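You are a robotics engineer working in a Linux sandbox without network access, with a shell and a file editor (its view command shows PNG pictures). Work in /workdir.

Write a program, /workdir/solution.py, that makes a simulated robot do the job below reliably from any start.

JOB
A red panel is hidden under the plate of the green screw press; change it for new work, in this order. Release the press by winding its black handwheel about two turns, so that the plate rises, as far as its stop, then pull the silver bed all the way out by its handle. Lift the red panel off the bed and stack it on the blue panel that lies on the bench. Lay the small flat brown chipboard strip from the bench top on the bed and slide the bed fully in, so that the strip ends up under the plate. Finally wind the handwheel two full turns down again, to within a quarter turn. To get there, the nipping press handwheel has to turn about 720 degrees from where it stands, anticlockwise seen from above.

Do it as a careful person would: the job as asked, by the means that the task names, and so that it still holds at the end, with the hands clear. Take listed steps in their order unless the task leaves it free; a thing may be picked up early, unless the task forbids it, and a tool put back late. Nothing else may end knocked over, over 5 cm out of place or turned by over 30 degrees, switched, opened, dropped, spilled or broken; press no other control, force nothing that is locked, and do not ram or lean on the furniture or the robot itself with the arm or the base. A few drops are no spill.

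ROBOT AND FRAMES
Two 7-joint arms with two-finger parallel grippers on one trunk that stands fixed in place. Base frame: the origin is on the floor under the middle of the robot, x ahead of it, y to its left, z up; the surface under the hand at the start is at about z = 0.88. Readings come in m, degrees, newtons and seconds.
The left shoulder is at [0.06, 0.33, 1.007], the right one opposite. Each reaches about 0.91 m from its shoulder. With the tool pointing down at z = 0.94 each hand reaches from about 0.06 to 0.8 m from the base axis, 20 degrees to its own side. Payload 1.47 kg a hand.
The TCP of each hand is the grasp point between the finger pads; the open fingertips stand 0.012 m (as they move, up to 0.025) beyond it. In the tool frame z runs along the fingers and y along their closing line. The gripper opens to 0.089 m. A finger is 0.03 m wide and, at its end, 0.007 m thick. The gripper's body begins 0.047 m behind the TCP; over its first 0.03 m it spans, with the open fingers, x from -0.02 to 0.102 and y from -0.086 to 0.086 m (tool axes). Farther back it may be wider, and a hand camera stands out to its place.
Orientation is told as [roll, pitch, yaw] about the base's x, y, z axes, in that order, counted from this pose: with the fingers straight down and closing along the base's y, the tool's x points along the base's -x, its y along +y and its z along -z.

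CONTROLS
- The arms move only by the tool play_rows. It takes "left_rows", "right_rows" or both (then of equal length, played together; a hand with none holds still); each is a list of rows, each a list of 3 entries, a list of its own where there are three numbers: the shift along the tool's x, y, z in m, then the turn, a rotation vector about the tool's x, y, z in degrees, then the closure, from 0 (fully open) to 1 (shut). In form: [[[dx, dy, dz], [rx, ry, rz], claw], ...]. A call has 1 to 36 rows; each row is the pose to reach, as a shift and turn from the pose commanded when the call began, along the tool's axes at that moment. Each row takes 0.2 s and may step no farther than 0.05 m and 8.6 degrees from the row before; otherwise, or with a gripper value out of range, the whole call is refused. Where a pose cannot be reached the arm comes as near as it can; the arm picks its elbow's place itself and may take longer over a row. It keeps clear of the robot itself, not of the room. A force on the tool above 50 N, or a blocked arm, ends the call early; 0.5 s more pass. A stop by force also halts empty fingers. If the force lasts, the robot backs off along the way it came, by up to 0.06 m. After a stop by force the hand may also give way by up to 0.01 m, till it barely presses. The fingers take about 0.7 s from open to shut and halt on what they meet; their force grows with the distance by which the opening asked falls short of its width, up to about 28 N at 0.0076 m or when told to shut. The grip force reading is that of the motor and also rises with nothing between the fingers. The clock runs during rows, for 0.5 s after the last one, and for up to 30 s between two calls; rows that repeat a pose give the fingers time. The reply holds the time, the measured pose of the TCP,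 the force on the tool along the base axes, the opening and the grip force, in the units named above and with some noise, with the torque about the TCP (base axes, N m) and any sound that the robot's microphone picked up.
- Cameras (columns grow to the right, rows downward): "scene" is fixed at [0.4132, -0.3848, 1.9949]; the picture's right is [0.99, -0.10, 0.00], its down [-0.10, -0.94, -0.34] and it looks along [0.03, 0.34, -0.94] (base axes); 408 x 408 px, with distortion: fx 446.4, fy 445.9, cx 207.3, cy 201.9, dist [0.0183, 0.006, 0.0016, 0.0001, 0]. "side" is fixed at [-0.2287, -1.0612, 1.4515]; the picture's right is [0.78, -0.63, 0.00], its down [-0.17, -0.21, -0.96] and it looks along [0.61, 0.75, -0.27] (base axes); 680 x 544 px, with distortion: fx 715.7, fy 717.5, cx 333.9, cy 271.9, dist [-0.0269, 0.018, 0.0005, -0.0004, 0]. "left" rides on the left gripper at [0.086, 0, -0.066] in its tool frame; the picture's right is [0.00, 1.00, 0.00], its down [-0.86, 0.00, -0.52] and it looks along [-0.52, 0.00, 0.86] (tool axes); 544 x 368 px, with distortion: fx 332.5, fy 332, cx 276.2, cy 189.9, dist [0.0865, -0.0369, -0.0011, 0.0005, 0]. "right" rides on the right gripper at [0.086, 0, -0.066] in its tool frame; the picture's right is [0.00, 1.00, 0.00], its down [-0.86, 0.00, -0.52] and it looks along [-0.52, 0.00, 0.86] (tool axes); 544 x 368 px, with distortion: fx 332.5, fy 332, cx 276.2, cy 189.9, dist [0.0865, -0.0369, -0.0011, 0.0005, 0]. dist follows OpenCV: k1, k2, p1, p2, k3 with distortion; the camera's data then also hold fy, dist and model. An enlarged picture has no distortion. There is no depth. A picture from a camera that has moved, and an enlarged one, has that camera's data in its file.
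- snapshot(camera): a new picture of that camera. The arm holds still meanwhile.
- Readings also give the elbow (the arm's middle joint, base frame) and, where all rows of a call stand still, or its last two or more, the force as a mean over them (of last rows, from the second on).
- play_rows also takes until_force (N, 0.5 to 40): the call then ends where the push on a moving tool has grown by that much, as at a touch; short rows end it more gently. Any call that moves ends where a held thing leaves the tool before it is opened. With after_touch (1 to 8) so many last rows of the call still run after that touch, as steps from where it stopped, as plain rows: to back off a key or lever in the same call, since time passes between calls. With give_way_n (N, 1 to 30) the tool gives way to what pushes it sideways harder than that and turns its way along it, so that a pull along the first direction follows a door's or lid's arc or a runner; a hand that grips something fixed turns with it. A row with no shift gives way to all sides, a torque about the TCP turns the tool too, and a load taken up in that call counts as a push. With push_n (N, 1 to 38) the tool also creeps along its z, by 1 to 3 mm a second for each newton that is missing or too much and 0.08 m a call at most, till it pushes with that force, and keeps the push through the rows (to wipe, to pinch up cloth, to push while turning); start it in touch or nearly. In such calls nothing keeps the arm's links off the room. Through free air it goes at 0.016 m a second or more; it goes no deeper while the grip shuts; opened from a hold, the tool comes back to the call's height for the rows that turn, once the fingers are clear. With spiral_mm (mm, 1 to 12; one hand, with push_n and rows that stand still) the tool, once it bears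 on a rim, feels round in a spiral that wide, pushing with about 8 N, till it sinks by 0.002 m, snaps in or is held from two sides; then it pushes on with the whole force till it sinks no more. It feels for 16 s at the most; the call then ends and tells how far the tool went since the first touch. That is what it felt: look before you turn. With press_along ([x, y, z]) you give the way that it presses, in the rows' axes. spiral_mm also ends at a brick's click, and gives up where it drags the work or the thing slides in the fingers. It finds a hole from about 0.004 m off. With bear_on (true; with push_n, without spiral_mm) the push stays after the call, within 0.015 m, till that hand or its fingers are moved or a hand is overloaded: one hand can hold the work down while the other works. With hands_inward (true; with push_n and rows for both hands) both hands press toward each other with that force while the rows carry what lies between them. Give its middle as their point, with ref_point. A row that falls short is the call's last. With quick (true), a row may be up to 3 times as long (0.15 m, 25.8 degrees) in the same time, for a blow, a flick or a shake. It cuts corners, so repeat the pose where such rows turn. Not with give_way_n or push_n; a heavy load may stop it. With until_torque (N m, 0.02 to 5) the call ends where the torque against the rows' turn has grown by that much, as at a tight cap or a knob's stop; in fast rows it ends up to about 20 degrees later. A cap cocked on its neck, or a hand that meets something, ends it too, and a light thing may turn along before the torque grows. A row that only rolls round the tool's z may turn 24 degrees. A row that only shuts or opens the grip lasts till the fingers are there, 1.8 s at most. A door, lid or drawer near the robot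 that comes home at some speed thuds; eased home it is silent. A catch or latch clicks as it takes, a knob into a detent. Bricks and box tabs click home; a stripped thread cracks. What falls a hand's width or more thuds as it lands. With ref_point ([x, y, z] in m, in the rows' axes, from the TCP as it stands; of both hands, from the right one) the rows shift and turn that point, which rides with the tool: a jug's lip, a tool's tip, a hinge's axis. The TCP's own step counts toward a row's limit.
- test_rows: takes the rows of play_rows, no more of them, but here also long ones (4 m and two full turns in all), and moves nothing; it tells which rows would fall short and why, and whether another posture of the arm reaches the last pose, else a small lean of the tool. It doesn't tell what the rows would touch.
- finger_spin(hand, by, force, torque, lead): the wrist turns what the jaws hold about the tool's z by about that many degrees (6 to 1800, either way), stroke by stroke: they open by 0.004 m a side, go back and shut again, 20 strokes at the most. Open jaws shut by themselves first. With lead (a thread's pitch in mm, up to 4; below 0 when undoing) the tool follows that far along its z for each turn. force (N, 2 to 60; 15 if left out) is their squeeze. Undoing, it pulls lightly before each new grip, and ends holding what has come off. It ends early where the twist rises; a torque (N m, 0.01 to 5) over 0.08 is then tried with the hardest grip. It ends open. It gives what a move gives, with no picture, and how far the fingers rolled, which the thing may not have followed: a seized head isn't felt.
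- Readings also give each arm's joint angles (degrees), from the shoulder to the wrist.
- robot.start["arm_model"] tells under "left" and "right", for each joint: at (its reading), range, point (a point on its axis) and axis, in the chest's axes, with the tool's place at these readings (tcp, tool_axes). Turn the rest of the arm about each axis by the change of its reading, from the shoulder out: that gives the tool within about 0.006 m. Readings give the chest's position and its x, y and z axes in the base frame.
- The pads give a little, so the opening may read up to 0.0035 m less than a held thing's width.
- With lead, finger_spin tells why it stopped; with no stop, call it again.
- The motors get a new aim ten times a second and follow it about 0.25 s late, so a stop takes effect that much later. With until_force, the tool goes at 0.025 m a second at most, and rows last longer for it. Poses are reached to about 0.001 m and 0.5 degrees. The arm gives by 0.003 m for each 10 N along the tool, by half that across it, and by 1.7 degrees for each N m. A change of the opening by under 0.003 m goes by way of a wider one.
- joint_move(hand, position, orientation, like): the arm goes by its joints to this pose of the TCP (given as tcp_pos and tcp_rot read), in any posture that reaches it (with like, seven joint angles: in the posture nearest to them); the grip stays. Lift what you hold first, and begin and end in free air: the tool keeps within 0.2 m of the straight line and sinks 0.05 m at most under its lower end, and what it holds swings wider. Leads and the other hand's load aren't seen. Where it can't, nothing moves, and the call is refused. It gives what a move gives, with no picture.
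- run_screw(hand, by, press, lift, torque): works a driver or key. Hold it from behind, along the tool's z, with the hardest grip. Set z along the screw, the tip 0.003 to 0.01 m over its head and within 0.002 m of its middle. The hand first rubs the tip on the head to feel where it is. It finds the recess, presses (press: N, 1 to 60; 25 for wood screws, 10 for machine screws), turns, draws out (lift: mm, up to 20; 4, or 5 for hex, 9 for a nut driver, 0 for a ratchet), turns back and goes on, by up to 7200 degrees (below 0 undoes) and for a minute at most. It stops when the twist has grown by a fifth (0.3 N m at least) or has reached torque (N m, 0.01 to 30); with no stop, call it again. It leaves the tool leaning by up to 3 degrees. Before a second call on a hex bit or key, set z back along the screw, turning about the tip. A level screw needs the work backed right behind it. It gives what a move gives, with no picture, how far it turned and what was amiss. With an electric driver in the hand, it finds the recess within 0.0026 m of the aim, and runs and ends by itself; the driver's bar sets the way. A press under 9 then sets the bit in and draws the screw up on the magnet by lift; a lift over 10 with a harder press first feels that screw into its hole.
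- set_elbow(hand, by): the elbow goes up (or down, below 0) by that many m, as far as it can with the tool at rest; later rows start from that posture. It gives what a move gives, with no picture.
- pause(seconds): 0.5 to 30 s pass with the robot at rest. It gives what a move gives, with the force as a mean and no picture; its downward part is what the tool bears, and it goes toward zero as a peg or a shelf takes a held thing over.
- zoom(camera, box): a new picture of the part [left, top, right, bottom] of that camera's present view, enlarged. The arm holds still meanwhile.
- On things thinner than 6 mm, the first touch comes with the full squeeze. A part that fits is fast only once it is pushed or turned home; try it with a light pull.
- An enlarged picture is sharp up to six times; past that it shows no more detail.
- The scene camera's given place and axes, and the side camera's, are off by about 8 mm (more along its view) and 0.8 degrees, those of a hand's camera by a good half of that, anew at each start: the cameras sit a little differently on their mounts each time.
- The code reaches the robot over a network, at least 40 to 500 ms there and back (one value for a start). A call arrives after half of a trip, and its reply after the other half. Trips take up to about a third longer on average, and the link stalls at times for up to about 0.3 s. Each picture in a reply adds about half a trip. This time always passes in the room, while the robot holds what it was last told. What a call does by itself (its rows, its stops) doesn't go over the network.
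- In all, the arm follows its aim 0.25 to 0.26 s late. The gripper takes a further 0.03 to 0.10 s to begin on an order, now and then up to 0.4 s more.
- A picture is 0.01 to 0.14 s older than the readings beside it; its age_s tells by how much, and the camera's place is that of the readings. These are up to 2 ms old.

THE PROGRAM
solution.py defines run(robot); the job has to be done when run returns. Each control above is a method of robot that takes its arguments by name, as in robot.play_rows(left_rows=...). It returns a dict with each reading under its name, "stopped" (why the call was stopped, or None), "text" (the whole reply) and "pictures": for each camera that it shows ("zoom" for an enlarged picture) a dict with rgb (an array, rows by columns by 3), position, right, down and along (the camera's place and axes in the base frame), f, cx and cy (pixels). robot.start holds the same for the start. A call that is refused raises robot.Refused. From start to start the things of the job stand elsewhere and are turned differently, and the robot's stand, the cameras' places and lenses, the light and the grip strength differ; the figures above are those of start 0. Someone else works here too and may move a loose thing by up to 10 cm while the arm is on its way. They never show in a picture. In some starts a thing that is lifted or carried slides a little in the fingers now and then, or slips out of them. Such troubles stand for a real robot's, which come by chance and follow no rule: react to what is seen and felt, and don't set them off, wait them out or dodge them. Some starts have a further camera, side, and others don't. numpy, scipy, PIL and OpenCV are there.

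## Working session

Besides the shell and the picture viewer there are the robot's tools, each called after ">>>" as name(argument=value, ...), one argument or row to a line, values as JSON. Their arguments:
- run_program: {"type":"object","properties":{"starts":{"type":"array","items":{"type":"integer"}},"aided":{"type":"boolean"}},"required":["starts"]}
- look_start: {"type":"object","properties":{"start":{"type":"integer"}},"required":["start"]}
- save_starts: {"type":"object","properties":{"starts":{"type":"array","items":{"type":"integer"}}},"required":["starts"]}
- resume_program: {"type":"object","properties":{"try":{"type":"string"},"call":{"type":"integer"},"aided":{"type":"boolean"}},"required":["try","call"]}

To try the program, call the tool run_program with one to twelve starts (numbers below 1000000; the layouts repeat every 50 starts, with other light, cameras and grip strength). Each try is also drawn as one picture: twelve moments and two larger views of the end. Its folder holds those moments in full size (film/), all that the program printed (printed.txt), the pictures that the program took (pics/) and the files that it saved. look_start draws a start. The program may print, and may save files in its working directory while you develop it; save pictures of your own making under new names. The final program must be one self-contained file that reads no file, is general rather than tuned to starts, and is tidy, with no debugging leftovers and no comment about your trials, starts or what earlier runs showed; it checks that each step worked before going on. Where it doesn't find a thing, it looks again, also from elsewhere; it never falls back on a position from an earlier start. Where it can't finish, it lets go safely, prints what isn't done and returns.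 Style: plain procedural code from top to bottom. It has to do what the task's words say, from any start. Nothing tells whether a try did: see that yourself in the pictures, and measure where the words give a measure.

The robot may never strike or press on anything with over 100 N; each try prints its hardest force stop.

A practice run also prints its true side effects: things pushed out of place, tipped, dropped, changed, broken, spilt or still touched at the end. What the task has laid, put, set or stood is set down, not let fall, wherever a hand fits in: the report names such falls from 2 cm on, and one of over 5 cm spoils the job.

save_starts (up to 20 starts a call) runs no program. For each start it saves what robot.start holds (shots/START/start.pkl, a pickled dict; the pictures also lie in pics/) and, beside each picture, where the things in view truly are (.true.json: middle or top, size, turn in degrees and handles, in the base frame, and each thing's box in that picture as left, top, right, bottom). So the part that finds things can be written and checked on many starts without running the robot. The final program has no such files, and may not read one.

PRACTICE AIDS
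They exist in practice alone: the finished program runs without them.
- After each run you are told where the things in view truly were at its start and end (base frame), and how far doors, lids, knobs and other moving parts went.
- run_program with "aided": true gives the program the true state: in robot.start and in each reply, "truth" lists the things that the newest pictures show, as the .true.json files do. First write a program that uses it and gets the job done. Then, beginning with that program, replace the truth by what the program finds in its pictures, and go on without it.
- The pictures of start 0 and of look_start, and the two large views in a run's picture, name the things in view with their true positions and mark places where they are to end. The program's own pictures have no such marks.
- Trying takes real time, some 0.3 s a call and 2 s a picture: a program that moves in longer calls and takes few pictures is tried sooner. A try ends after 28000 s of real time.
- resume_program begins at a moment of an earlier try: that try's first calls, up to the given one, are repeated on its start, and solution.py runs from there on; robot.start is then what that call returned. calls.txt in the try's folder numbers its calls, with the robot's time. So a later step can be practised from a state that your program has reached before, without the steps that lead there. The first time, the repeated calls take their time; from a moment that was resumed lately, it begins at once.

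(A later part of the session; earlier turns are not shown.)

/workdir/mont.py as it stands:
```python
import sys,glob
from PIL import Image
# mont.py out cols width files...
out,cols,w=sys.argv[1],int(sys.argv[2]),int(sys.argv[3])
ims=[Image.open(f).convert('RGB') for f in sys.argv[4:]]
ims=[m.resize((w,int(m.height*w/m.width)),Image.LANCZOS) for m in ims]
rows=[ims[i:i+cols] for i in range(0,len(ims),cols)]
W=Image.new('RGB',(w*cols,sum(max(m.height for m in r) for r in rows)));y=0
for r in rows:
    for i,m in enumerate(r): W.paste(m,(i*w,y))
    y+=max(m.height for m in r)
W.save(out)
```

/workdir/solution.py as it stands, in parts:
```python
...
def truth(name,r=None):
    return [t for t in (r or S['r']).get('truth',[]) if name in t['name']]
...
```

>>> run_program(
  starts=[9,2],
  aided=true,
)

```text
start 9: the program crashed; ended at 14 s after 15 calls; force stops 0; side effects: none; picture: runs/007_start9/film.png
truly, at the start (base frame, m): nipping press handwheel middle [0.783, 0.07, 1.146], turned to 719.6 degrees (shut 0.0, open 1080.0); nipping press bed middle [0.757, 0.07, 0.917], slid to 0.0 (shut 0.0, open 0.15); paper-faced lid panel middle [0.795, 0.07, 0.927], turned -90.0 degrees; paper-faced lid panel middle [0.371, 0.107, 0.885], turned 136.0 degrees; chipboard offcut middle [0.428, 0.332, 0.882], turned 68.0 degrees
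truly, at the end (base frame, m): nipping press handwheel middle [0.783, 0.07, 1.146], turned to 719.6 degrees (shut 0.0, open 1080.0); nipping press bed middle [0.757, 0.07, 0.917], slid to 0.0 (shut 0.0, open 0.15); paper-faced lid panel middle [0.795, 0.07, 0.927], turned -90.0 degrees; paper-faced lid panel middle [0.371, 0.107, 0.885], turned 136.0 degrees; chipboard offcut middle [0.428, 0.332, 0.882], turned 68.0 degrees; foil press lever middle [0.83, 0.383, 1.26], turned to -0.0 degrees (shut 0.0, open 60.0); foil press switch middle [0.733, 0.435, 1.108], turned to -8.0 degrees (shut -8.0, open 8.0); foil press dial middle [0.728, 0.512, 1.108], turned to -60.0 degrees (shut -60.0, open 60.0)
truly, parts that move: nipping press handwheel turns from 0 (shut) to 1080 (open) degrees: 719.6 at the start, 719.6 to 719.6 on the way, 719.6 at the end; nipping press bed slides from 0 (shut) to 150 (open) mm: 0 at the start, 0 to 0 on the way, 0 at the end; foil press switch turns from -8 (shut) to 8 (open) degrees: -8 at the start, -8 to -8 on the way, -8 at the end; foil press dial turns from -60 (shut) to 60 (open) degrees: -60 at the start, -60 to -60 on the way, -60 at the end; foil press lever turns from 0 (shut) to 60 (open) degrees: -0 at the start, -0 to -0 on the way, -0 at the end
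, 0.3] T=[-0.01, 0.03, 0.01] w=0.089 g=0.0 q=[50, -11, -33, 87, 4, 107, -113] 
1 t=4.5 r p=[0.4053, -0.2265, 1.214] r=[-0.9, 12.1, -38.9] F=[0.1, 0.0, -0.7] T=[-0.04, 0.03, -0.02] w=0.0885 g=0.0 q=[-120, -62, 38, 74, 62, 155, 175] 
2 t=7.6 l p=[0.497, 0.1699, 1.3404] r=[0.2, -22.0, -15.0] F=[0.9, 0.9, 0.6] T=[0.01, 0.01, 0.02] w=0.089 g=0.1 q=[54, -1, -31, 60, -3, 98, -173] 
2 t=7.6 r p=[0.4987, -0.1665, 1.3418] r=[0.0, -21.8, 14.9] F=[0.2, -0.4, -0.3] T=[0.01, 0.01, -0.01] w=0.0885 g=0.1 q=[-116, -47, 40, 53, 83, 130, 154] 
    > right hand out of reach, approached as far as the arm can: row 6 (row 6: joint 7 at its end (1 is at the shoulder); short by 0.016 m and 7.0 degrees)
pre t=10.1 l p=[0.5093, 0.2252, 1.3473] r=[0.3, -21.4, -24.4] F=[-0.7, -0.5, -0.3] T=[0.06, -0.01, 0.01] w=0.089 g=0.1 q=[120, -20, -75, 55, -28, 106, -175] 
pre t=10.1 r p=[0.5193, -0.0993, 1.282] r=[40.9, -29.0, -22.0] F=[0.2, 0.2, 1.0] T=[-0.04, 0.0, -0.01] w=0.0446 g=0.0 q=[-83, -61, 41, 102, 89, 98, 175] 
    > right hand out of reach, approached as far as the arm can: row 1 (row 1: joint 7 at its end (1 is at the shoulder); short by 0.03 m and 8.0 degrees)
pre t=11.0 r p=[0.5212, -0.0974, 1.2792] r=[40.7, -29.1, -21.9] F=[-0.1, 0.0, -0.2] T=[0.03, -0.01, 0.0] w=0.0446 g=0.1 q=[-80, -59, 43, 102, 87, 95, 175] 
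719.6 [0.795, 0.07, 1.142] 11.0
    > right hand out of reach, approached as far as the arm can: row 1 (row 1: joint 7 at its end (1 is at the shoulder); short by 0.016 m and 3.0 degrees)
grip t=13.5 r p=[0.5214, -0.0968, 1.2788] r=[40.7, -29.2, -21.9] F=[-0.3, -0.4, 0.6] T=[0.0, -0.02, 0.01] w=0.0135 g=0.1 q=[-82, -61, 42, 102, 89, 97, 175] 
Traceback (most recent call last):
  File "solution.py", line 85, in run
    if a1>a0: play({'right':[rim(C,a) for a in np.linspace(a0,a1,8)[1:]]}); show('  turn',['right'])
              ~~~~^^^^^^^^^^^^^^^^^^^^^^^^^^^^^^^^^^^^^^^^^^^^^^^^^^^^^^^^
  File "solution.py", line 30, in play
    r=S['r']=S['robot'].play_rows(**a,**kw)
             ~~~~~~~~~~~~~~~~~~~~^^^^^^^^^^
Refused: row 1 steps farther than a row can; nothing moved

start 2: the program ran to its end; ended at 138 s after 70 calls; force stops 0; side effects: none; picture: runs/007_start2/film.png
truly, at the start (base frame, m): nipping press handwheel middle [0.783, 0.02, 1.146], turned to 719.6 degrees (shut 0.0, open 1080.0); nipping press bed middle [0.757, 0.02, 0.917], slid to 0.0 (shut 0.0, open 0.15); paper-faced lid panel middle [0.795, 0.02, 0.927], turned -90.0 degrees; paper-faced lid panel middle [0.505, -0.296, 0.885], turned 177.0 degrees; chipboard offcut middle [0.457, 0.036, 0.882], turned 54.0 degrees
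truly, at the end (base frame, m): nipping press handwheel middle [0.783, 0.02, 1.146], turned to 0.1 degrees (shut 0.0, open 1080.0); nipping press bed middle [0.757, 0.02, 0.917], slid to 0.0 (shut 0.0, open 0.15); paper-faced lid panel middle [0.795, 0.02, 0.927], turned -90.0 degrees; paper-faced lid panel middle [0.505, -0.296, 0.885], turned 177.0 degrees; chipboard offcut middle [0.457, 0.036, 0.882], turned 54.0 degrees; nipping press platen middle [0.795, 0.02, 0.973], slid to 0.0 (shut 0.0, open 0.027); paper-faced lid panel middle [0.65, 0.24, 0.885], turned 0.0 degrees; foil press switch middle [0.733, 0.385, 1.108], turned to -8.0 degrees (shut -8.0, open 8.0); foil press lever middle [0.83, 0.333, 1.26], turned to -0.0 degrees (shut 0.0, open 60.0); brush pot middle [0.92, 0.25, 0.929], turned -90.0 degrees; foil press dial middle [0.728, 0.462, 1.108], turned to -60.0 degrees (shut -60.0, open 60.0); hot foil head middle [0.795, 0.424, 1.008], slid to -0.0 (shut 0.0, open 0.04); starch paste tub middle [0.86, -0.22, 0.895], turned -90.0 degrees; foil press bed middle [0.757, 0.43, 0.917], slid to 0.0 (shut 0.0, open 0.15)
truly, parts that move: nipping press handwheel turns from 0 (shut) to 1080 (open) degrees: 719.6 at the start, 0.1 to 719.6 on the way, 0.1 at the end; nipping press bed slides from 0 (shut) to 150 (open) mm: 0 at the start, 0 to 0 on the way, 0 at the end; foil press switch turns from -8 (shut) to 8 (open) degrees: -8 at the start, -8 to -8 on the way, -8 at the end; foil press dial turns from -60 (shut) to 60 (open) degrees: -60 at the start, -60 to -60 on the way, -60 at the end; panels drawer slides from 0 (shut) to 340 (open) mm: 0 at the start, 0 to 0 on the way, 0 at the end; foil press lever turns from 0 (shut) to 60 (open) degrees: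 -0 at the start, -0 to -0 on the way, -0 at the end; nipping press platen slides from 0 (shut) to 27 (open) mm: 18 at the start, 0 to 18 on the way, 0 at the end; hot foil head slides from 0 (shut) to 40 (open) mm: -0 at the start, -0 to -0 on the way, -0 at the end
p=[0.7109, 0.0777, 1.1418] r=[90.1, 0.1, -80.3] F=[1.2, 1.2, -0.4] T=[-0.04, -0.07, 0.01] w=0.0177 g=15.0 q=[30, 47, 28, 70, 49, -54, -151] 
  turn t=98.5 r p=[0.7183, -0.0564, 1.1421] r=[89.8, 0.0, -46.3] F=[-7.2, -0.7, 0.4] T=[-0.04, 0.0, 0.23] w=0.0173 g=14.2 q=[-32, 43, 57, 104, -43, -31, -90] 
real 14.85607624053955
105.6 [0.795, 0.02, 1.142] 102.5
grip t=106.4 r p=[0.7122, 0.0781, 1.1421] r=[89.8, -0.1, -80.4] F=[-0.6, -0.3, -0.1] T=[-0.12, 0.02, 0.01] w=0.0179 g=14.6 q=[29, 48, 32, 68, 49, -54, -154] 
    > stopped in row 7 (right hand): the held thing left the tool; the commanded pose is now the measured one
  turn t=108.8 r p=[0.7051, -0.0406, 1.1421] r=[89.8, 0.0, -47.8] F=[-2.4, 0.8, 1.3] T=[-0.01, 0.04, 0.15] w=0.0177 g=9.6 q=[-31, 42, 61, 109, -29, -33, -102] stopped in row 7 (right hand): the held thing left the tool; the commanded pose is now the measured one
real 14.04961609840393
35.0 [0.795, 0.02, 1.142] 113.0
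grip t=118.6 r p=[0.6918, 0.0171, 1.1422] r=[90.0, -0.1, -65.6] F=[0.5, -0.3, 0.5] T=[-0.04, -0.04, 0.05] w=0.0174 g=15.2 q=[0, 33, 45, 105, 19, -48, -127] 
  turn t=120.8 r p=[0.6978, -0.025, 1.1421] r=[90.2, 0.0, -54.0] F=[-8.0, 0.3, 0.0] T=[-0.1, 0.03, 0.22] w=0.0174 g=14.6 q=[-23, 36, 57, 111, -10, -40, -112] 
    > stopped in row 8 (right hand): the force on the tool changed by as much as was asked; the commanded pose now lies on the row's line, as far along as the tool got
  stop t=123.1 r p=[0.7047, -0.0395, 1.142] r=[90.0, 0.0, -51.2] F=[-4.9, -3.4, -0.6] T=[0.02, 0.03, -0.14] w=0.0174 g=15.4 q=[-29, 39, 61, 110, -19, -36, -108] stopped in row 8 (right hand): the force on the tool changed by as much as was asked; the commanded pose now lies on the row's line, as far along as the tool got
real 18.244566202163696
2.0 [0.795, 0.02, 1.142] 127.2
grip t=130.9 r p=[0.7117, 0.0828, 1.1419] r=[90.2, -0.1, -79.7] F=[-0.6, -0.5, -0.5] T=[-0.06, -0.06, 0.0] w=0.0177 g=15.2 q=[27, 50, 37, 68, 46, -56, -156] 
    > stopped in row 9 (right hand): the force on the tool changed by as much as was asked; the commanded pose now lies on the row's line, as far along as the tool got
  stop t=133.6 r p=[0.7095, 0.08, 1.1419] r=[90.2, 0.2, -78.0] F=[1.4, 1.3, 0.3] T=[0.12, 0.02, -0.01] w=0.0177 g=14.6 q=[23, 49, 40, 72, 43, -56, -154] stopped in row 9 (right hand): the force on the tool changed by as much as was asked; the commanded pose now lies on the row's line, as far along as the tool got
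real 12.409089803695679
0.1 [0.795, 0.02, 1.142] 136.9
```

```bash
cd /workdir; ls runs; d=$(ls -d runs/*start9 | tail -1); ls $d; cut -c1-170 $d/printed.txt | sed 's/ r=\[[^]]*\]//;s/ T=\[[^]]*\]//' | head -22
```

```text
003_start0
004_start0
005_start0
006_start0
007_start2
007_start9
calls.txt
film
film.png
pics
printed.txt
solution.py
0 t=1.9 l p=[0.3597, 0.2805, 1.2804] F=[-0.1, 0.1, 0.5] w=0.089 g=0.2 q=[53, -5, -41, 64, 0, 134, -166] 
0 t=1.9 r p=[0.3616, -0.2808, 1.2804] F=[-0.3, -0.3, -0.7] w=0.0885 g=0.1 q=[-77, -13, 66, 63, 12, 136, 175] 
    > right hand out of reach, approached as far as the arm can: row 6 (row 6: the arm would meet the robot's body; short by 0.02 m and 8.0 degrees)
1 t=4.5 l p=[0.4149, 0.2138, 1.1994] F=[0.5, 0.2, 0.3] w=0.089 g=0.0 q=[50, -11, -33, 87, 4, 107, -113] 
1 t=4.5 r p=[0.4053, -0.2265, 1.214] F=[0.1, 0.0, -0.7] w=0.0885 g=0.0 q=[-120, -62, 38, 74, 62, 155, 175] 
2 t=7.6 l p=[0.497, 0.1699, 1.3404] F=[0.9, 0.9, 0.6] w=0.089 g=0.1 q=[54, -1, -31, 60, -3, 98, -173] 
2 t=7.6 r p=[0.4987, -0.1665, 1.3418] F=[0.2, -0.4, -0.3] w=0.0885 g=0.1 q=[-116, -47, 40, 53, 83, 130, 154] 
    > right hand out of reach, approached as far as the arm can: row 6 (row 6: joint 7 at its end (1 is at the shoulder); short by 0.016 m and 7.0 degrees)
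pre t=10.1 l p=[0.5093, 0.2252, 1.3473] F=[-0.7, -0.5, -0.3] w=0.089 g=0.1 q=[120, -20, -75, 55, -28, 106, -175] 
pre t=10.1 r p=[0.5193, -0.0993, 1.282] F=[0.2, 0.2, 1.0] w=0.0446 g=0.0 q=[-83, -61, 41, 102, 89, 98, 175] 
    > right hand out of reach, approached as far as the arm can: row 1 (row 1: joint 7 at its end (1 is at the shoulder); short by 0.03 m and 8.0 degrees)
pre t=11.0 r p=[0.5212, -0.0974, 1.2792] F=[-0.1, 0.0, -0.2] w=0.0446 g=0.1 q=[-80, -59, 43, 102, 87, 95, 175] 
719.6 [0.795, 0.07, 1.142] 11.0
    > right hand out of reach, approached as far as the arm can: row 1 (row 1: joint 7 at its end (1 is at the shoulder); short by 0.016 m and 3.0 degrees)
grip t=13.5 r p=[0.5214, -0.0968, 1.2788] F=[-0.3, -0.4, 0.6] w=0.0135 g=0.1 q=[-82, -61, 42, 102, 89, 97, 175] 
Traceback (most recent call last):
  File "solution.py", line 85, in run
    if a1>a0: play({'right':[rim(C,a) for a in np.linspace(a0,a1,8)[1:]]}); show('  turn',['right'])
```

```bash
cd /workdir
cat > p1_motion.py <<'E'
"""Change the work in the nipping press: wind up, bed out, red panel onto the blue one, strip in, wind down."""
import cv2
import numpy as np
from scipy.ndimage import map_coordinates
from scipy.optimize import least_squares, minimize
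from scipy.spatial.transform import Rotation

HANDS = ("left", "right")
SIDE = {"left": 1.0, "right": -1.0}
UP = np.array([0.0, 0.0, 1.0])
TOOL_DOWN = np.diag([-1.0, 1.0, -1.0])
FULL_OPENING = 0.089

# What the program knows: the robot, its last reply, the poses commanded, and what the cameras have found.
known = {}


class Trouble(Exception):
    """A step cannot be finished."""


# ---------------------------------------------------------------- geometry

def heading(degrees):
    return np.array([np.cos(np.radians(degrees)), np.sin(np.radians(degrees)), 0.0])


def about(axis, degrees):
    return Rotation.from_rotvec(np.asarray(axis, float) * np.radians(degrees)).as_matrix()


def wrap(degrees, period=360.0):
    return (degrees + period / 2) % period - period / 2


def tool_axes(yaw, lean=0.0):
    """Fingers down with the camera on the side `yaw`; with `lean` the fingers swing up toward that side."""
    along = heading(yaw) * np.sin(np.radians(lean)) - UP * np.cos(np.radians(lean))
    camera_side = heading(yaw) * np.cos(np.radians(lean)) + UP * np.sin(np.radians(lean))
    return np.column_stack([camera_side, np.cross(along, camera_side), along])


def angle_between(a, b):
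    return np.degrees(Rotation.from_matrix(a.T @ b).magnitude())


def shifted(pose, by):
    return pose[0] + by, pose[1]


# ---------------------------------------------------------------- arm model

def arm_frames(hand, joints):
    """The tool's pose and each joint's point and axis at these joint angles."""
    model = known["arm_model"][hand]
    turn, shift = np.eye(3), known["chest"].copy()
    points, axes = [], []
    for point, axis, zero, angle in zip(model["point"], model["axis"], model["at"], joints):
        points.append(turn @ point + shift)
        axes.append(turn @ axis)
        step = cv2.Rodrigues(np.radians(angle - zero) * np.array(axis))[0]
        shift = shift + turn @ (point - step @ point)
        turn = turn @ step
    return turn @ model["tcp"] + shift, turn @ np.array(model["tool_axes"]).T, np.array(points), np.array(axes)


def solve_arm(hand, pose, seed=None):
    """Joint angles for a pose, elbow up and well inside the joint ranges, or None where it is out of reach."""
    low, high = np.array(known["arm_model"][hand]["range"]).T + [[10], [-10]]
    low[3] = 32
    if seed is None:
        reach = pose[0] - 0.2 * pose[1][:, 2] - arm_frames(hand, np.zeros(7))[2][0]
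        seed = [-SIDE[hand] * np.degrees(np.arctan2(reach[1], reach[0])), 15, 0, 85, 0, 50, 0]
    joints = np.array(seed, float)
    for count in range(60):
        position, axes, joint_points, joint_axes = arm_frames(hand, joints)
        miss = np.r_[pose[0] - position, 0.3 * cv2.Rodrigues(pose[1] @ axes.T)[0].ravel()]
        if count > 10 and np.linalg.norm(miss) < 5e-4:
            return joints
        jacobian = np.vstack([np.cross(joint_axes, position - joint_points).T, 0.3 * joint_axes.T])
        inverse = jacobian.T @ np.linalg.inv(jacobian @ jacobian.T + 1e-4 * np.eye(6))
        step = np.degrees(inverse @ miss)
        if count < 20:
            step -= 0.3 * (np.eye(7) - inverse @ jacobian)[:, 2] * joints[2]
        joints = np.clip(joints + step * min(1.0, 15 / max(np.abs(step).max(), 1e-9)), low, high)
    return None


# ---------------------------------------------------------------- moving

def measured(hand):
    reply = known["reply"]
    axes = Rotation.from_euler("xyz", reply[hand + "_tcp_rot"], degrees=True).as_matrix() @ TOOL_DOWN
    return np.array(reply[hand + "_tcp_pos"]), axes


def force(hand):
    reply = known["reply"]
    return np.array(reply.get(hand + "_mean force", reply[hand + "_wrist_force"]))


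def opening(hand):
    return known["reply"][hand + "_gripper_width"]


def settle(hands=HANDS):
    """Let the arms come to rest and take their measured poses as the commanded ones."""
    known["reply"] = known["robot"].pause(seconds=0.5)
    for hand in hands:
        known["aim"][hand] = measured(hand)


def play(routes, step=0.045, turn=8.3, **options):
    """Lead the hands through their routes together; returns why the motion ended early, or None.

    A route is a list of poses (position, axes); a third entry sets the opening from there on.
    """
    rows = {hand: [] for hand in routes}
    last = {hand: known["aim"][hand] for hand in routes}
    width = {hand: known["width"][hand] for hand in routes}
    for goals in zip(*routes.values()):
        count = 1
        for hand, goal in zip(routes, goals):
            count = max(count, np.linalg.norm(goal[0] - last[hand][0]) / step,
                        angle_between(goal[1], last[hand][1]) / turn)
        count = int(np.ceil(count - 1e-6))
        for hand, goal in zip(routes, goals):
            position, axes = last[hand]
            swing = Rotation.from_matrix(axes.T @ goal[1]).as_rotvec()
            width[hand] = goal[2] if len(goal) > 2 else width[hand]
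            for part in np.arange(1, count + 1) / count:
                rows[hand].append((position + part * (goal[0] - position),
                                   axes @ Rotation.from_rotvec(part * swing).as_matrix(), width[hand]))
            last[hand] = goal[:2]
    for first in range(0, len(next(iter(rows.values()))), 36):
        batch = {hand: rows[hand][first:first + 36] for hand in routes}
        arguments = {}
        for hand in routes:
            origin, axes = known["aim"][hand]
            arguments[hand + "_rows"] = [
                [(axes.T @ (p - origin)).tolist(), Rotation.from_matrix(axes.T @ r).as_rotvec(degrees=True).tolist(),
                 float(np.clip(1 - w / FULL_OPENING, 0, 1))] for p, r, w in batch[hand]]
        reply = known["reply"] = known["robot"].play_rows(**arguments, **options)
        ended = reply["stopped"] or ("out of reach" if "out of reach" in reply["text"] else None)
        for hand in routes:
            known["aim"][hand] = measured(hand) if ended or "push_n" in options else batch[hand][-1][:2]
            known["width"][hand] = batch[hand][-1][2]
            if ended and len({row[2] for row in batch[hand]}) > 1:
                known["width"][hand] = opening(hand)
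        if ended:
            return ended
    return None


def travel(routes, **options):
    """A motion through free air, which has to arrive."""
    ended = play(routes, **options)
    if ended:
        raise Trouble("a hand did not get through: " + ended)


def set_opening(hand, width):
    play({hand: [(*known["aim"][hand], width)]})


def repose(hand, pose):
    """Take the arm by its joints to a pose high over the bench, in its regular posture."""
    joints = solve_arm(hand, pose)
    if joints is None:
        raise Trouble("the %s arm does not reach its place" % hand)
    angles = Rotation.from_matrix(pose[1] @ TOOL_DOWN).as_euler("xyz", degrees=True)
    known["reply"] = known["robot"].joint_move(hand=hand, position=pose[0].tolist(), orientation=angles.tolist(),
                                               like=joints.tolist())
    known["aim"][hand] = measured(hand)


def rest_pose(hand):
    return np.array([0.42, 0.30 * SIDE[hand], 1.22]), tool_axes(0, 25)


def wake(robot):
    start = robot.start
    known.clear()
    known.update(robot=robot, reply=start, arm_model=start["arm_model"], chest=np.array(start["chest position"]))
    known["aim"] = {hand: measured(hand) for hand in HANDS}
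    known["width"] = {hand: opening(hand) for hand in HANDS}

E
cat > dev.py <<'E'

# ---- dev hooks
import pickle as _pk, time as _tm
_LOG=open('log.txt','w'); _PICS=[]
def log(*a):
    print(*[np.round(x,4).tolist() if isinstance(x,np.ndarray) else (round(float(x),4) if isinstance(x,(float,np.floating)) else x) for x in a],file=_LOG,flush=True)
class Spy:
    def __init__(s,r): s._r=r; s.Refused=r.Refused; s.start=r.start; s.n=0; s.truth={}
    def __getattr__(s,name):
        def f(**kw):
            import traceback
            who='>'.join(x.name for x in traceback.extract_stack()[-5:-1] if x.name not in('play','travel','<module>','run','_run_code','run_path','_run_module_code'))
            s.n+=1
            try: r=getattr(s._r,name)(**kw)
            except s.Refused as e: log(s.n,who,name,'REFUSED',e); raise
            o={k:v for k,v in kw.items() if not k.endswith('_rows') and k not in('position','orientation','like')}
            hs=[h for h in HANDS if h+'_rows' in kw or kw.get('hand')==h]
            log(s.n,f"t={r.get('time')}",who,'' if name=='play_rows' else name,o or '',*[f"| {h[0]} n={len(kw.get(h+'_rows',[]))} p={r[h+'_tcp_pos']} F={r.get(h+'_mean force',r[h+'_wrist_force'])} w={r[h+'_gripper_width']} g={r[h+'_grasp_force']} q={[int(x) for x in r[h+'_joint angles']]}".replace(', ',',') for h in hs if h+'_tcp_pos' in r])
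            for l in r['text'].split('\n'):
                if not l.startswith(('left_','right_','time','chest','stops so far','picture')) and 'joints allow' not in l and name not in('snapshot','zoom'): log('    >',l[:220])
            if name in('snapshot','zoom'):
                _PICS.append((s.n,who,kw['camera'],r['pictures'],{k:v for k,v in r.items() if k not in('pictures','text')}))
            for t in r.get('truth',[]): s.truth.setdefault(t['name'],[]).append(t)
            s.last=r
            return r
        return f
def dump(robot):
    ps=[(n,w,c,{k:{**p,'rgb':cv2.imencode('.png',np.ascontiguousarray(p['rgb']))[1]} for k,p in pics.items()},r) for n,w,c,pics,r in _PICS]
    _pk.dump({'start':robot.start,'pics':ps,'known':{k:v for k,v in known.items() if k not in('robot','reply')}},open('log.pkl','wb'))
E
cat > e.py <<'E'
def run(robot):
    robot=Spy(robot); wake(robot)
    for h in HANDS: repose(h,rest_pose(h))
    for h in HANDS: robot.snapshot(camera=h)
    travel({h:[(np.array([0.54,0.16*SIDE[h],1.31]),tool_axes(-12*SIDE[h],62))] for h in HANDS})
    for h in HANDS: robot.snapshot(camera=h)
    travel({h:[(np.array([0.46,0.17*SIDE[h],1.10]),tool_axes(-15*SIDE[h],45))] for h in HANDS})
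    for h in HANDS: robot.snapshot(camera=h)
    dump(robot)
E
cat p1_motion.py dev.py e.py > solution.py
```

```text
(no output)
```

>>> run_program(
  starts=[9,8,10,15,13,5],
  aided=true,
)

```text
start 9: the program ran to its end; ended at 14 s after 10 calls; force stops 0; side effects: none; picture: runs/008_start9/film.png
truly, at the start (base frame, m): nipping press handwheel middle [0.783, 0.07, 1.146], turned to 719.6 degrees (shut 0.0, open 1080.0); nipping press bed middle [0.757, 0.07, 0.917], slid to 0.0 (shut 0.0, open 0.15); paper-faced lid panel middle [0.795, 0.07, 0.927], turned -90.0 degrees; paper-faced lid panel middle [0.371, 0.107, 0.885], turned 136.0 degrees; chipboard offcut middle [0.428, 0.332, 0.882], turned 68.0 degrees
truly, at the end (base frame, m): nipping press handwheel middle [0.783, 0.07, 1.146], turned to 719.6 degrees (shut 0.0, open 1080.0); nipping press bed middle [0.757, 0.07, 0.917], slid to 0.0 (shut 0.0, open 0.15); paper-faced lid panel middle [0.795, 0.07, 0.927], turned -90.0 degrees; paper-faced lid panel middle [0.371, 0.107, 0.885], turned 136.0 degrees; chipboard offcut middle [0.428, 0.332, 0.882], turned 68.0 degrees; sanding block middle [0.67, -0.37, 0.895], turned 0.0 degrees; panels drawer middle [0.434, 0.167, 0.749], slid to 0.0 (shut 0.0, open 0.34); paste brush middle [0.73, -0.285, 0.888], turned 0.0 degrees; paper-faced lid panel middle [0.744, 0.29, 0.885], turned 0.0 degrees; foil press switch middle [0.733, 0.435, 1.108], turned to -8.0 degrees (shut -8.0, open 8.0); nipping press platen middle [0.795, 0.07, 0.955], slid to 0.018 (shut 0.0, open 0.027); tape drawer middle [0.434, -0.368, 0.749], slid to 0.0 (shut 0.0, open 0.34); foil press dial middle [0.728, 0.512, 1.108], turned to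 -60.0 degrees (shut -60.0, open 60.0)
truly, parts that move: nipping press handwheel turns from 0 (shut) to 1080 (open) degrees: 719.6 at the start, 719.6 to 719.6 on the way, 719.6 at the end; nipping press bed slides from 0 (shut) to 150 (open) mm: 0 at the start, 0 to 0 on the way, 0 at the end; foil press switch turns from -8 (shut) to 8 (open) degrees: -8 at the start, -8 to -8 on the way, -8 at the end; foil press dial turns from -60 (shut) to 60 (open) degrees: -60 at the start, -60 to -60 on the way, -60 at the end; foil press lever turns from 0 (shut) to 60 (open) degrees: -0 at the start, -0 to -0 on the way, -0 at the end; nipping press platen slides from 0 (shut) to 27 (open) mm: 18 at the start, 18 to 18 on the way, 18 at the end; panels drawer slides from 0 (shut) to 340 (open) mm: 0 at the start, 0 to 0 on the way, 0 at the end; tape drawer slides from 0 (shut) to 340 (open) mm: 0 at the start, 0 to 0 on the way, 0 at the end

start 8: the program ran to its end; ended at 14 s after 10 calls; force stops 0; side effects: none; picture: runs/008_start8/film.png
truly, at the start (base frame, m): nipping press handwheel middle [0.733, 0.02, 1.146], turned to 719.6 degrees (shut 0.0, open 1080.0); nipping press bed middle [0.707, 0.02, 0.917], slid to 0.0 (shut 0.0, open 0.15); paper-faced lid panel middle [0.407, -0.358, 0.885], turned 136.0 degrees; chipboard offcut middle [0.567, 0.075, 0.882], turned 24.0 degrees; nipping press bed plate top [0.745, 0.02, 0.922], turned -90.0 degrees; foil press dial middle [0.678, 0.462, 1.108], turned to -60.0 degrees (shut -60.0, open 60.0)
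truly, at the end (base frame, m): nipping press handwheel middle [0.733, 0.02, 1.146], turned to 719.6 degrees (shut 0.0, open 1080.0); nipping press bed middle [0.707, 0.02, 0.917], slid to 0.0 (shut 0.0, open 0.15); paper-faced lid panel middle [0.407, -0.358, 0.885], turned 136.0 degrees; chipboard offcut middle [0.567, 0.075, 0.882], turned 24.0 degrees; foil press switch middle [0.683, 0.385, 1.108], turned to -8.0 degrees (shut -8.0, open 8.0); paper-faced lid panel middle [0.679, 0.24, 0.885], turned 0.0 degrees; paste brush middle [0.68, -0.335, 0.888], turned 0.0 degrees; nipping press platen middle [0.745, 0.02, 0.955], slid to 0.018 (shut 0.0, open 0.027); sanding block middle [0.62, -0.42, 0.895], turned 0.0 degrees; panels drawer middle [0.384, 0.117, 0.749], slid to 0.0 (shut 0.0, open 0.34); foil press dial middle [0.678, 0.462, 1.108], turned to -60.0 degrees (shut -60.0, open 60.0); foil press lever middle [0.78, 0.333, 1.26], turned to -0.0 degrees (shut 0.0, open 60.0); hot foil head middle [0.745, 0.424, 1.008], slid to -0.0 (shut 0.0, open 0.04); foil press bed middle [0.707, 0.43, 0.917], slid to 0.0 (shut 0.0, open 0.15); starch paste tub middle [0.81, -0.22, 0.895], turned -90.0 degrees; tape drawer middle [0.384, -0.418, 0.749], slid to 0.0 (shut 0.0, open 0.34)
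truly, parts that move: nipping press handwheel turns from 0 (shut) to 1080 (open) degrees: 719.6 at the start, 719.6 to 719.6 on the way, 719.6 at the end; nipping press bed slides from 0 (shut) to 150 (open) mm: 0 at the start, 0 to 0 on the way, 0 at the end; foil press dial turns from -60 (shut) to 60 (open) degrees: -60 at the start, -60 to -60 on the way, -60 at the end; foil press switch turns from -8 (shut) to 8 (open) degrees: -8 at the start, -8 to -8 on the way, -8 at the end; foil press lever turns from 0 (shut) to 60 (open) degrees: -0 at the start, -0 to -0 on the way, -0 at the end; hot foil head slides from 0 (shut) to 40 (open) mm: -0 at the start, -0 to -0 on the way, -0 at the end; foil press bed slides from 0 (shut) to 150 (open) mm: 0 at the start, 0 to 0 on the way, 0 at the end; nipping press platen slides from 0 (shut) to 27 (open) mm: 18 at the start, 18 to 18 on the way, 18 at the end

start 10: the program ran to its end; ended at 13 s after 10 calls; force stops 0; side effects: none; picture: runs/008_start10/film.png
truly, at the start (base frame, m): nipping press handwheel middle [0.782, -0.13, 1.146], turned to 719.6 degrees (shut 0.0, open 1080.0); nipping press bed middle [0.757, -0.13, 0.917], slid to 0.0 (shut 0.0, open 0.15); paper-faced lid panel middle [0.795, -0.13, 0.927], turned -90.0 degrees; paper-faced lid panel middle [0.53, -0.326, 0.885], turned -144.0 degrees; chipboard offcut middle [0.349, 0.221, 0.882], turned -123.0 degrees; nipping press bed plate top [0.795, -0.13, 0.922], turned -90.0 degrees
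truly, at the end (base frame, m): nipping press handwheel middle [0.782, -0.13, 1.146], turned to 719.6 degrees (shut 0.0, open 1080.0); nipping press bed middle [0.757, -0.13, 0.917], slid to 0.0 (shut 0.0, open 0.15); paper-faced lid panel middle [0.795, -0.13, 0.927], turned -90.0 degrees; paper-faced lid panel middle [0.53, -0.326, 0.885], turned -144.0 degrees; chipboard offcut middle [0.349, 0.221, 0.882], turned -123.0 degrees; foil press switch middle [0.733, 0.235, 1.108], turned to -8.0 degrees (shut -8.0, open 8.0); paper-faced lid panel middle [0.638, 0.09, 0.885], turned 0.0 degrees; foil press dial middle [0.728, 0.312, 1.108], turned to -60.0 degrees (shut -60.0, open 60.0); hot foil head middle [0.795, 0.274, 1.008], slid to -0.0 (shut 0.0, open 0.04); foil press bed middle [0.757, 0.28, 0.917], slid to 0.0 (shut 0.0, open 0.15); nipping press platen middle [0.795, -0.13, 0.955], slid to 0.018 (shut 0.0, open 0.027); panels drawer middle [0.434, -0.033, 0.749], slid to 0.0 (shut 0.0, open 0.34); foil press lever middle [0.83, 0.183, 1.26], turned to -0.0 degrees (shut 0.0, open 60.0); jelly glue cube middle [0.66, 0.465, 0.896], turned -90.0 degrees; jelly glue cube middle [0.72, 0.465, 0.896], turned -82.0 degrees; steel glue dish middle [0.72, 0.465, 0.887], turned -90.0 degrees
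truly, parts that move: nipping press handwheel turns from 0 (shut) to 1080 (open) degrees: 719.6 at the start, 719.6 to 719.6 on the way, 719.6 at the end; nipping press bed slides from 0 (shut) to 150 (open) mm: 0 at the start, 0 to 0 on the way, 0 at the end; foil press dial turns from -60 (shut) to 60 (open) degrees: -60 at the start, -60 to -60 on the way, -60 at the end; foil press switch turns from -8 (shut) to 8 (open) degrees: -8 at the start, -8 to -8 on the way, -8 at the end; foil press lever turns from 0 (shut) to 60 (open) degrees: -0 at the start, -0 to -0 on the way, -0 at the end; hot foil head slides from 0 (shut) to 40 (open) mm: -0 at the start, -0 to -0 on the way, -0 at the end; nipping press platen slides from 0 (shut) to 27 (open) mm: 18 at the start, 18 to 18 on the way, 18 at the end; foil press bed slides from 0 (shut) to 150 (open) mm: 0 at the start, 0 to 0 on the way, 0 at the end

start 15: the program ran to its end; ended at 12 s after 10 calls; force stops 0; side effects: none; picture: runs/008_start15/film.png
truly, at the start (base frame, m): nipping press handwheel middle [0.733, 0.02, 1.146], turned to 719.6 degrees (shut 0.0, open 1080.0); nipping press bed middle [0.707, 0.02, 0.917], slid to 0.0 (shut 0.0, open 0.15); paper-faced lid panel middle [0.364, 0.078, 0.885], turned 8.0 degrees; chipboard offcut middle [0.39, 0.179, 0.882], turned 88.0 degrees; nipping press bed plate top [0.745, 0.02, 0.922], turned -90.0 degrees
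truly, at the end (base frame, m): nipping press handwheel middle [0.733, 0.02, 1.146], turned to 719.6 degrees (shut 0.0, open 1080.0); nipping press bed middle [0.707, 0.02, 0.917], slid to 0.0 (shut 0.0, open 0.15); paper-faced lid panel middle [0.364, 0.078, 0.885], turned 8.0 degrees; chipboard offcut middle [0.39, 0.179, 0.882], turned 88.0 degrees; nipping press bed plate top [0.745, 0.02, 0.922], turned -90.0 degrees; paper-faced lid panel middle [0.607, 0.24, 0.885], turned 0.0 degrees; foil press switch middle [0.683, 0.385, 1.108], turned to -8.0 degrees (shut -8.0, open 8.0); nipping press platen middle [0.745, 0.02, 0.955], slid to 0.018 (shut 0.0, open 0.027); paste brush middle [0.68, -0.335, 0.888], turned 0.0 degrees; sanding block middle [0.62, -0.42, 0.895], turned 0.0 degrees; hot foil head middle [0.745, 0.424, 1.008], slid to -0.0 (shut 0.0, open 0.04); foil press lever middle [0.78, 0.333, 1.26], turned to -0.0 degrees (shut 0.0, open 60.0); foil press bed middle [0.707, 0.43, 0.917], slid to 0.0 (shut 0.0, open 0.15); starch paste tub middle [0.81, -0.22, 0.895], turned -90.0 degrees; empty tape core middle [0.595, -0.53, 0.889], turned -90.0 degrees
truly, parts that move: nipping press handwheel turns from 0 (shut) to 1080 (open) degrees: 719.6 at the start, 719.6 to 719.6 on the way, 719.6 at the end; nipping press bed slides from 0 (shut) to 150 (open) mm: 0 at the start, 0 to 0 on the way, 0 at the end; foil press switch turns from -8 (shut) to 8 (open) degrees: -8 at the start, -8 to -8 on the way, -8 at the end; foil press lever turns from 0 (shut) to 60 (open) degrees: -0 at the start, -0 to -0 on the way, -0 at the end; hot foil head slides from 0 (shut) to 40 (open) mm: -0 at the start, -0 to -0 on the way, -0 at the end; foil press bed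 slides from 0 (shut) to 150 (open) mm: 0 at the start, 0 to 0 on the way, 0 at the end; nipping press platen slides from 0 (shut) to 27 (open) mm: 18 at the start, 18 to 18 on the way, 18 at the end

start 13: the program ran to its end; ended at 14 s after 10 calls; force stops 0; side effects: none; picture: runs/008_start13/film.png
truly, at the start (base frame, m): nipping press handwheel middle [0.783, 0.02, 1.146], turned to 719.6 degrees (shut 0.0, open 1080.0); nipping press bed middle [0.757, 0.02, 0.917], slid to 0.0 (shut 0.0, open 0.15); paper-faced lid panel middle [0.795, 0.02, 0.927], turned -90.0 degrees; paper-faced lid panel middle [0.509, 0.046, 0.885], turned 75.0 degrees; chipboard offcut middle [0.404, 0.377, 0.882], turned -136.0 degrees
truly, at the end (base frame, m): nipping press handwheel middle [0.783, 0.02, 1.146], turned to 719.6 degrees (shut 0.0, open 1080.0); nipping press bed middle [0.757, 0.02, 0.917], slid to 0.0 (shut 0.0, open 0.15); paper-faced lid panel middle [0.795, 0.02, 0.927], turned -90.0 degrees; paper-faced lid panel middle [0.509, 0.046, 0.885], turned 75.0 degrees; chipboard offcut middle [0.404, 0.377, 0.882], turned -136.0 degrees; foil press switch middle [0.733, 0.385, 1.108], turned to -8.0 degrees (shut -8.0, open 8.0); paper-faced lid panel middle [0.733, 0.24, 0.885], turned 0.0 degrees; panels drawer middle [0.434, 0.117, 0.749], slid to 0.0 (shut 0.0, open 0.34); paste brush middle [0.73, -0.335, 0.888], turned 0.0 degrees; sanding block middle [0.67, -0.42, 0.895], turned 0.0 degrees; nipping press platen middle [0.795, 0.02, 0.955], slid to 0.018 (shut 0.0, open 0.027); foil press dial middle [0.728, 0.462, 1.108], turned to -60.0 degrees (shut -60.0, open 60.0); hot foil head middle [0.795, 0.424, 1.008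], slid to -0.0 (shut 0.0, open 0.04); foil press bed middle [0.757, 0.43, 0.917], slid to 0.0 (shut 0.0, open 0.15); foil press lever middle [0.83, 0.333, 1.26], turned to -0.0 degrees (shut 0.0, open 60.0)
truly, parts that move: nipping press handwheel turns from 0 (shut) to 1080 (open) degrees: 719.6 at the start, 719.6 to 719.6 on the way, 719.6 at the end; nipping press bed slides from 0 (shut) to 150 (open) mm: 0 at the start, 0 to 0 on the way, 0 at the end; foil press switch turns from -8 (shut) to 8 (open) degrees: -8 at the start, -8 to -8 on the way, -8 at the end; foil press dial turns from -60 (shut) to 60 (open) degrees: -60 at the start, -60 to -60 on the way, -60 at the end; foil press lever turns from 0 (shut) to 60 (open) degrees: -0 at the start, -0 to -0 on the way, -0 at the end; hot foil head slides from 0 (shut) to 40 (open) mm: -0 at the start, -0 to -0 on the way, -0 at the end; panels drawer slides from 0 (shut) to 340 (open) mm: 0 at the start, 0 to 0 on the way, 0 at the end; nipping press platen slides from 0 (shut) to 27 (open) mm: 18 at the start, 18 to 18 on the way, 18 at the end

start 5: the program ran to its end; ended at 13 s after 10 calls; force stops 0; side effects: none; picture: runs/008_start5/film.png
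truly, at the start (base frame, m): nipping press handwheel middle [0.783, 0.02, 1.146], turned to 719.6 degrees (shut 0.0, open 1080.0); nipping press bed middle [0.757, 0.02, 0.917], slid to 0.0 (shut 0.0, open 0.15); paper-faced lid panel middle [0.795, 0.02, 0.927], turned -90.0 degrees; paper-faced lid panel middle [0.447, -0.107, 0.885], turned 166.0 degrees; chipboard offcut middle [0.396, 0.455, 0.882], turned 49.0 degrees
truly, at the end (base frame, m): nipping press handwheel middle [0.783, 0.02, 1.146], turned to 719.6 degrees (shut 0.0, open 1080.0); nipping press bed middle [0.757, 0.02, 0.917], slid to 0.0 (shut 0.0, open 0.15); paper-faced lid panel middle [0.795, 0.02, 0.927], turned -90.0 degrees; paper-faced lid panel middle [0.447, -0.107, 0.885], turned 166.0 degrees; chipboard offcut middle [0.396, 0.455, 0.882], turned 49.0 degrees; paper-faced lid panel middle [0.62, 0.24, 0.885], turned 0.0 degrees; foil press switch middle [0.733, 0.385, 1.108], turned to -8.0 degrees (shut -8.0, open 8.0); panels drawer middle [0.434, 0.117, 0.749], slid to 0.0 (shut 0.0, open 0.34); sanding block middle [0.67, -0.42, 0.895], turned 0.0 degrees; paste brush middle [0.73, -0.335, 0.888], turned 0.0 degrees; nipping press platen middle [0.795, 0.02, 0.955], slid to 0.018 (shut 0.0, open 0.027); foil press dial middle [0.728, 0.462, 1.108], turned to -60.0 degrees (shut -60.0, open 60.0); tape drawer middle [0.434, -0.418, 0.749], slid to 0.0 (shut 0.0, open 0.34); hot foil head middle [0.795, 0.424, 1.008], slid to -0.0 (shut 0.0, open 0.04); foil press lever middle [0.83, 0.333, 1.26], turned to -0.0 degrees (shut 0.0, open 60.0); foil press bed middle [0.757, 0.43, 0.917], slid to 0.0 (shut 0.0, open 0.15)
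truly, parts that move: nipping press handwheel turns from 0 (shut) to 1080 (open) degrees: 719.6 at the start, 719.6 to 719.6 on the way, 719.6 at the end; nipping press bed slides from 0 (shut) to 150 (open) mm: 0 at the start, 0 to 0 on the way, 0 at the end; foil press switch turns from -8 (shut) to 8 (open) degrees: -8 at the start, -8 to -8 on the way, -8 at the end; foil press dial turns from -60 (shut) to 60 (open) degrees: -60 at the start, -60 to -60 on the way, -60 at the end; foil press lever turns from 0 (shut) to 60 (open) degrees: -0 at the start, -0 to -0 on the way, -0 at the end; hot foil head slides from 0 (shut) to 40 (open) mm: -0 at the start, -0 to -0 on the way, -0 at the end; panels drawer slides from 0 (shut) to 340 (open) mm: 0 at the start, 0 to 0 on the way, 0 at the end; nipping press platen slides from 0 (shut) to 27 (open) mm: 18 at the start, 18 to 18 on the way, 18 at the end
```

```bash
cd /workdir; ls runs/008_start9; cut -c1-260 runs/008_start9/log.txt; python3 mont.py v/a.png 3 500 runs/008_start8/pics/0*[1-9]_left.png runs/008_start8/pics/0*[1-9]_right.png
```

```text
calls.txt
film
film.png
log.pkl
log.txt
pics
printed.txt
solution.py
1 t=3.6 repose joint_move {'hand': 'left'} | l n=0 p=[0.42,0.3002,1.2197] F=[0.0,0.3,0.5] w=0.089 g=0.2 q=[5,-36,0,116,-2,75,6]
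2 t=7.2 repose joint_move {'hand': 'right'} | r n=0 p=[0.4197,-0.2995,1.2197] F=[-0.8,0.6,-0.1] w=0.0885 g=0.0 q=[5,-36,0,116,-2,75,6]
3 t=None _run_module_as_main snapshot {'camera': 'left'}
4 t=None _run_module_as_main snapshot {'camera': 'right'}
5 t=10.2    | l n=5 p=[0.5402,0.162,1.3093] F=[0.0,0.0,0.0] w=0.089 g=0.1 q=[7,-27,10,118,-4,27,10] | r n=5 p=[0.5394,-0.1614,1.3107] F=[0.2,-0.7,-0.2] w=0.0885 g=0.2 q=[7,-28,10,118,-4,27,10]
6 t=None _run_module_as_main snapshot {'camera': 'left'}
7 t=None _run_module_as_main snapshot {'camera': 'right'}
8 t=13.3    | l n=5 p=[0.4632,0.1725,1.1007] F=[-0.9,-0.6,0.0] w=0.089 g=0.0 q=[13,-39,8,149,0,24,7] | r n=5 p=[0.4617,-0.1746,1.101] F=[-0.6,0.4,-0.4] w=0.0885 g=0.1 q=[14,-39,7,149,0,25,7]
9 t=None _run_module_as_main snapshot {'camera': 'left'}
10 t=None _run_module_as_main snapshot {'camera': 'right'}
```

```bash
cd /workdir; python3 mont.py v/a.png 3 500 runs/008_start8/pics/0{0[1-9],1[0-9]}_left.png runs/008_start8/pics/0{0[1-9],1[0-9]}_right.png 2>/dev/null || python3 mont.py v/a.png 3 500 $(ls runs/008_start8/pics/*_left.png | tail -3) $(ls runs/008_start8/pics/*_right.png | tail -3)
```

```text
(no output)
```

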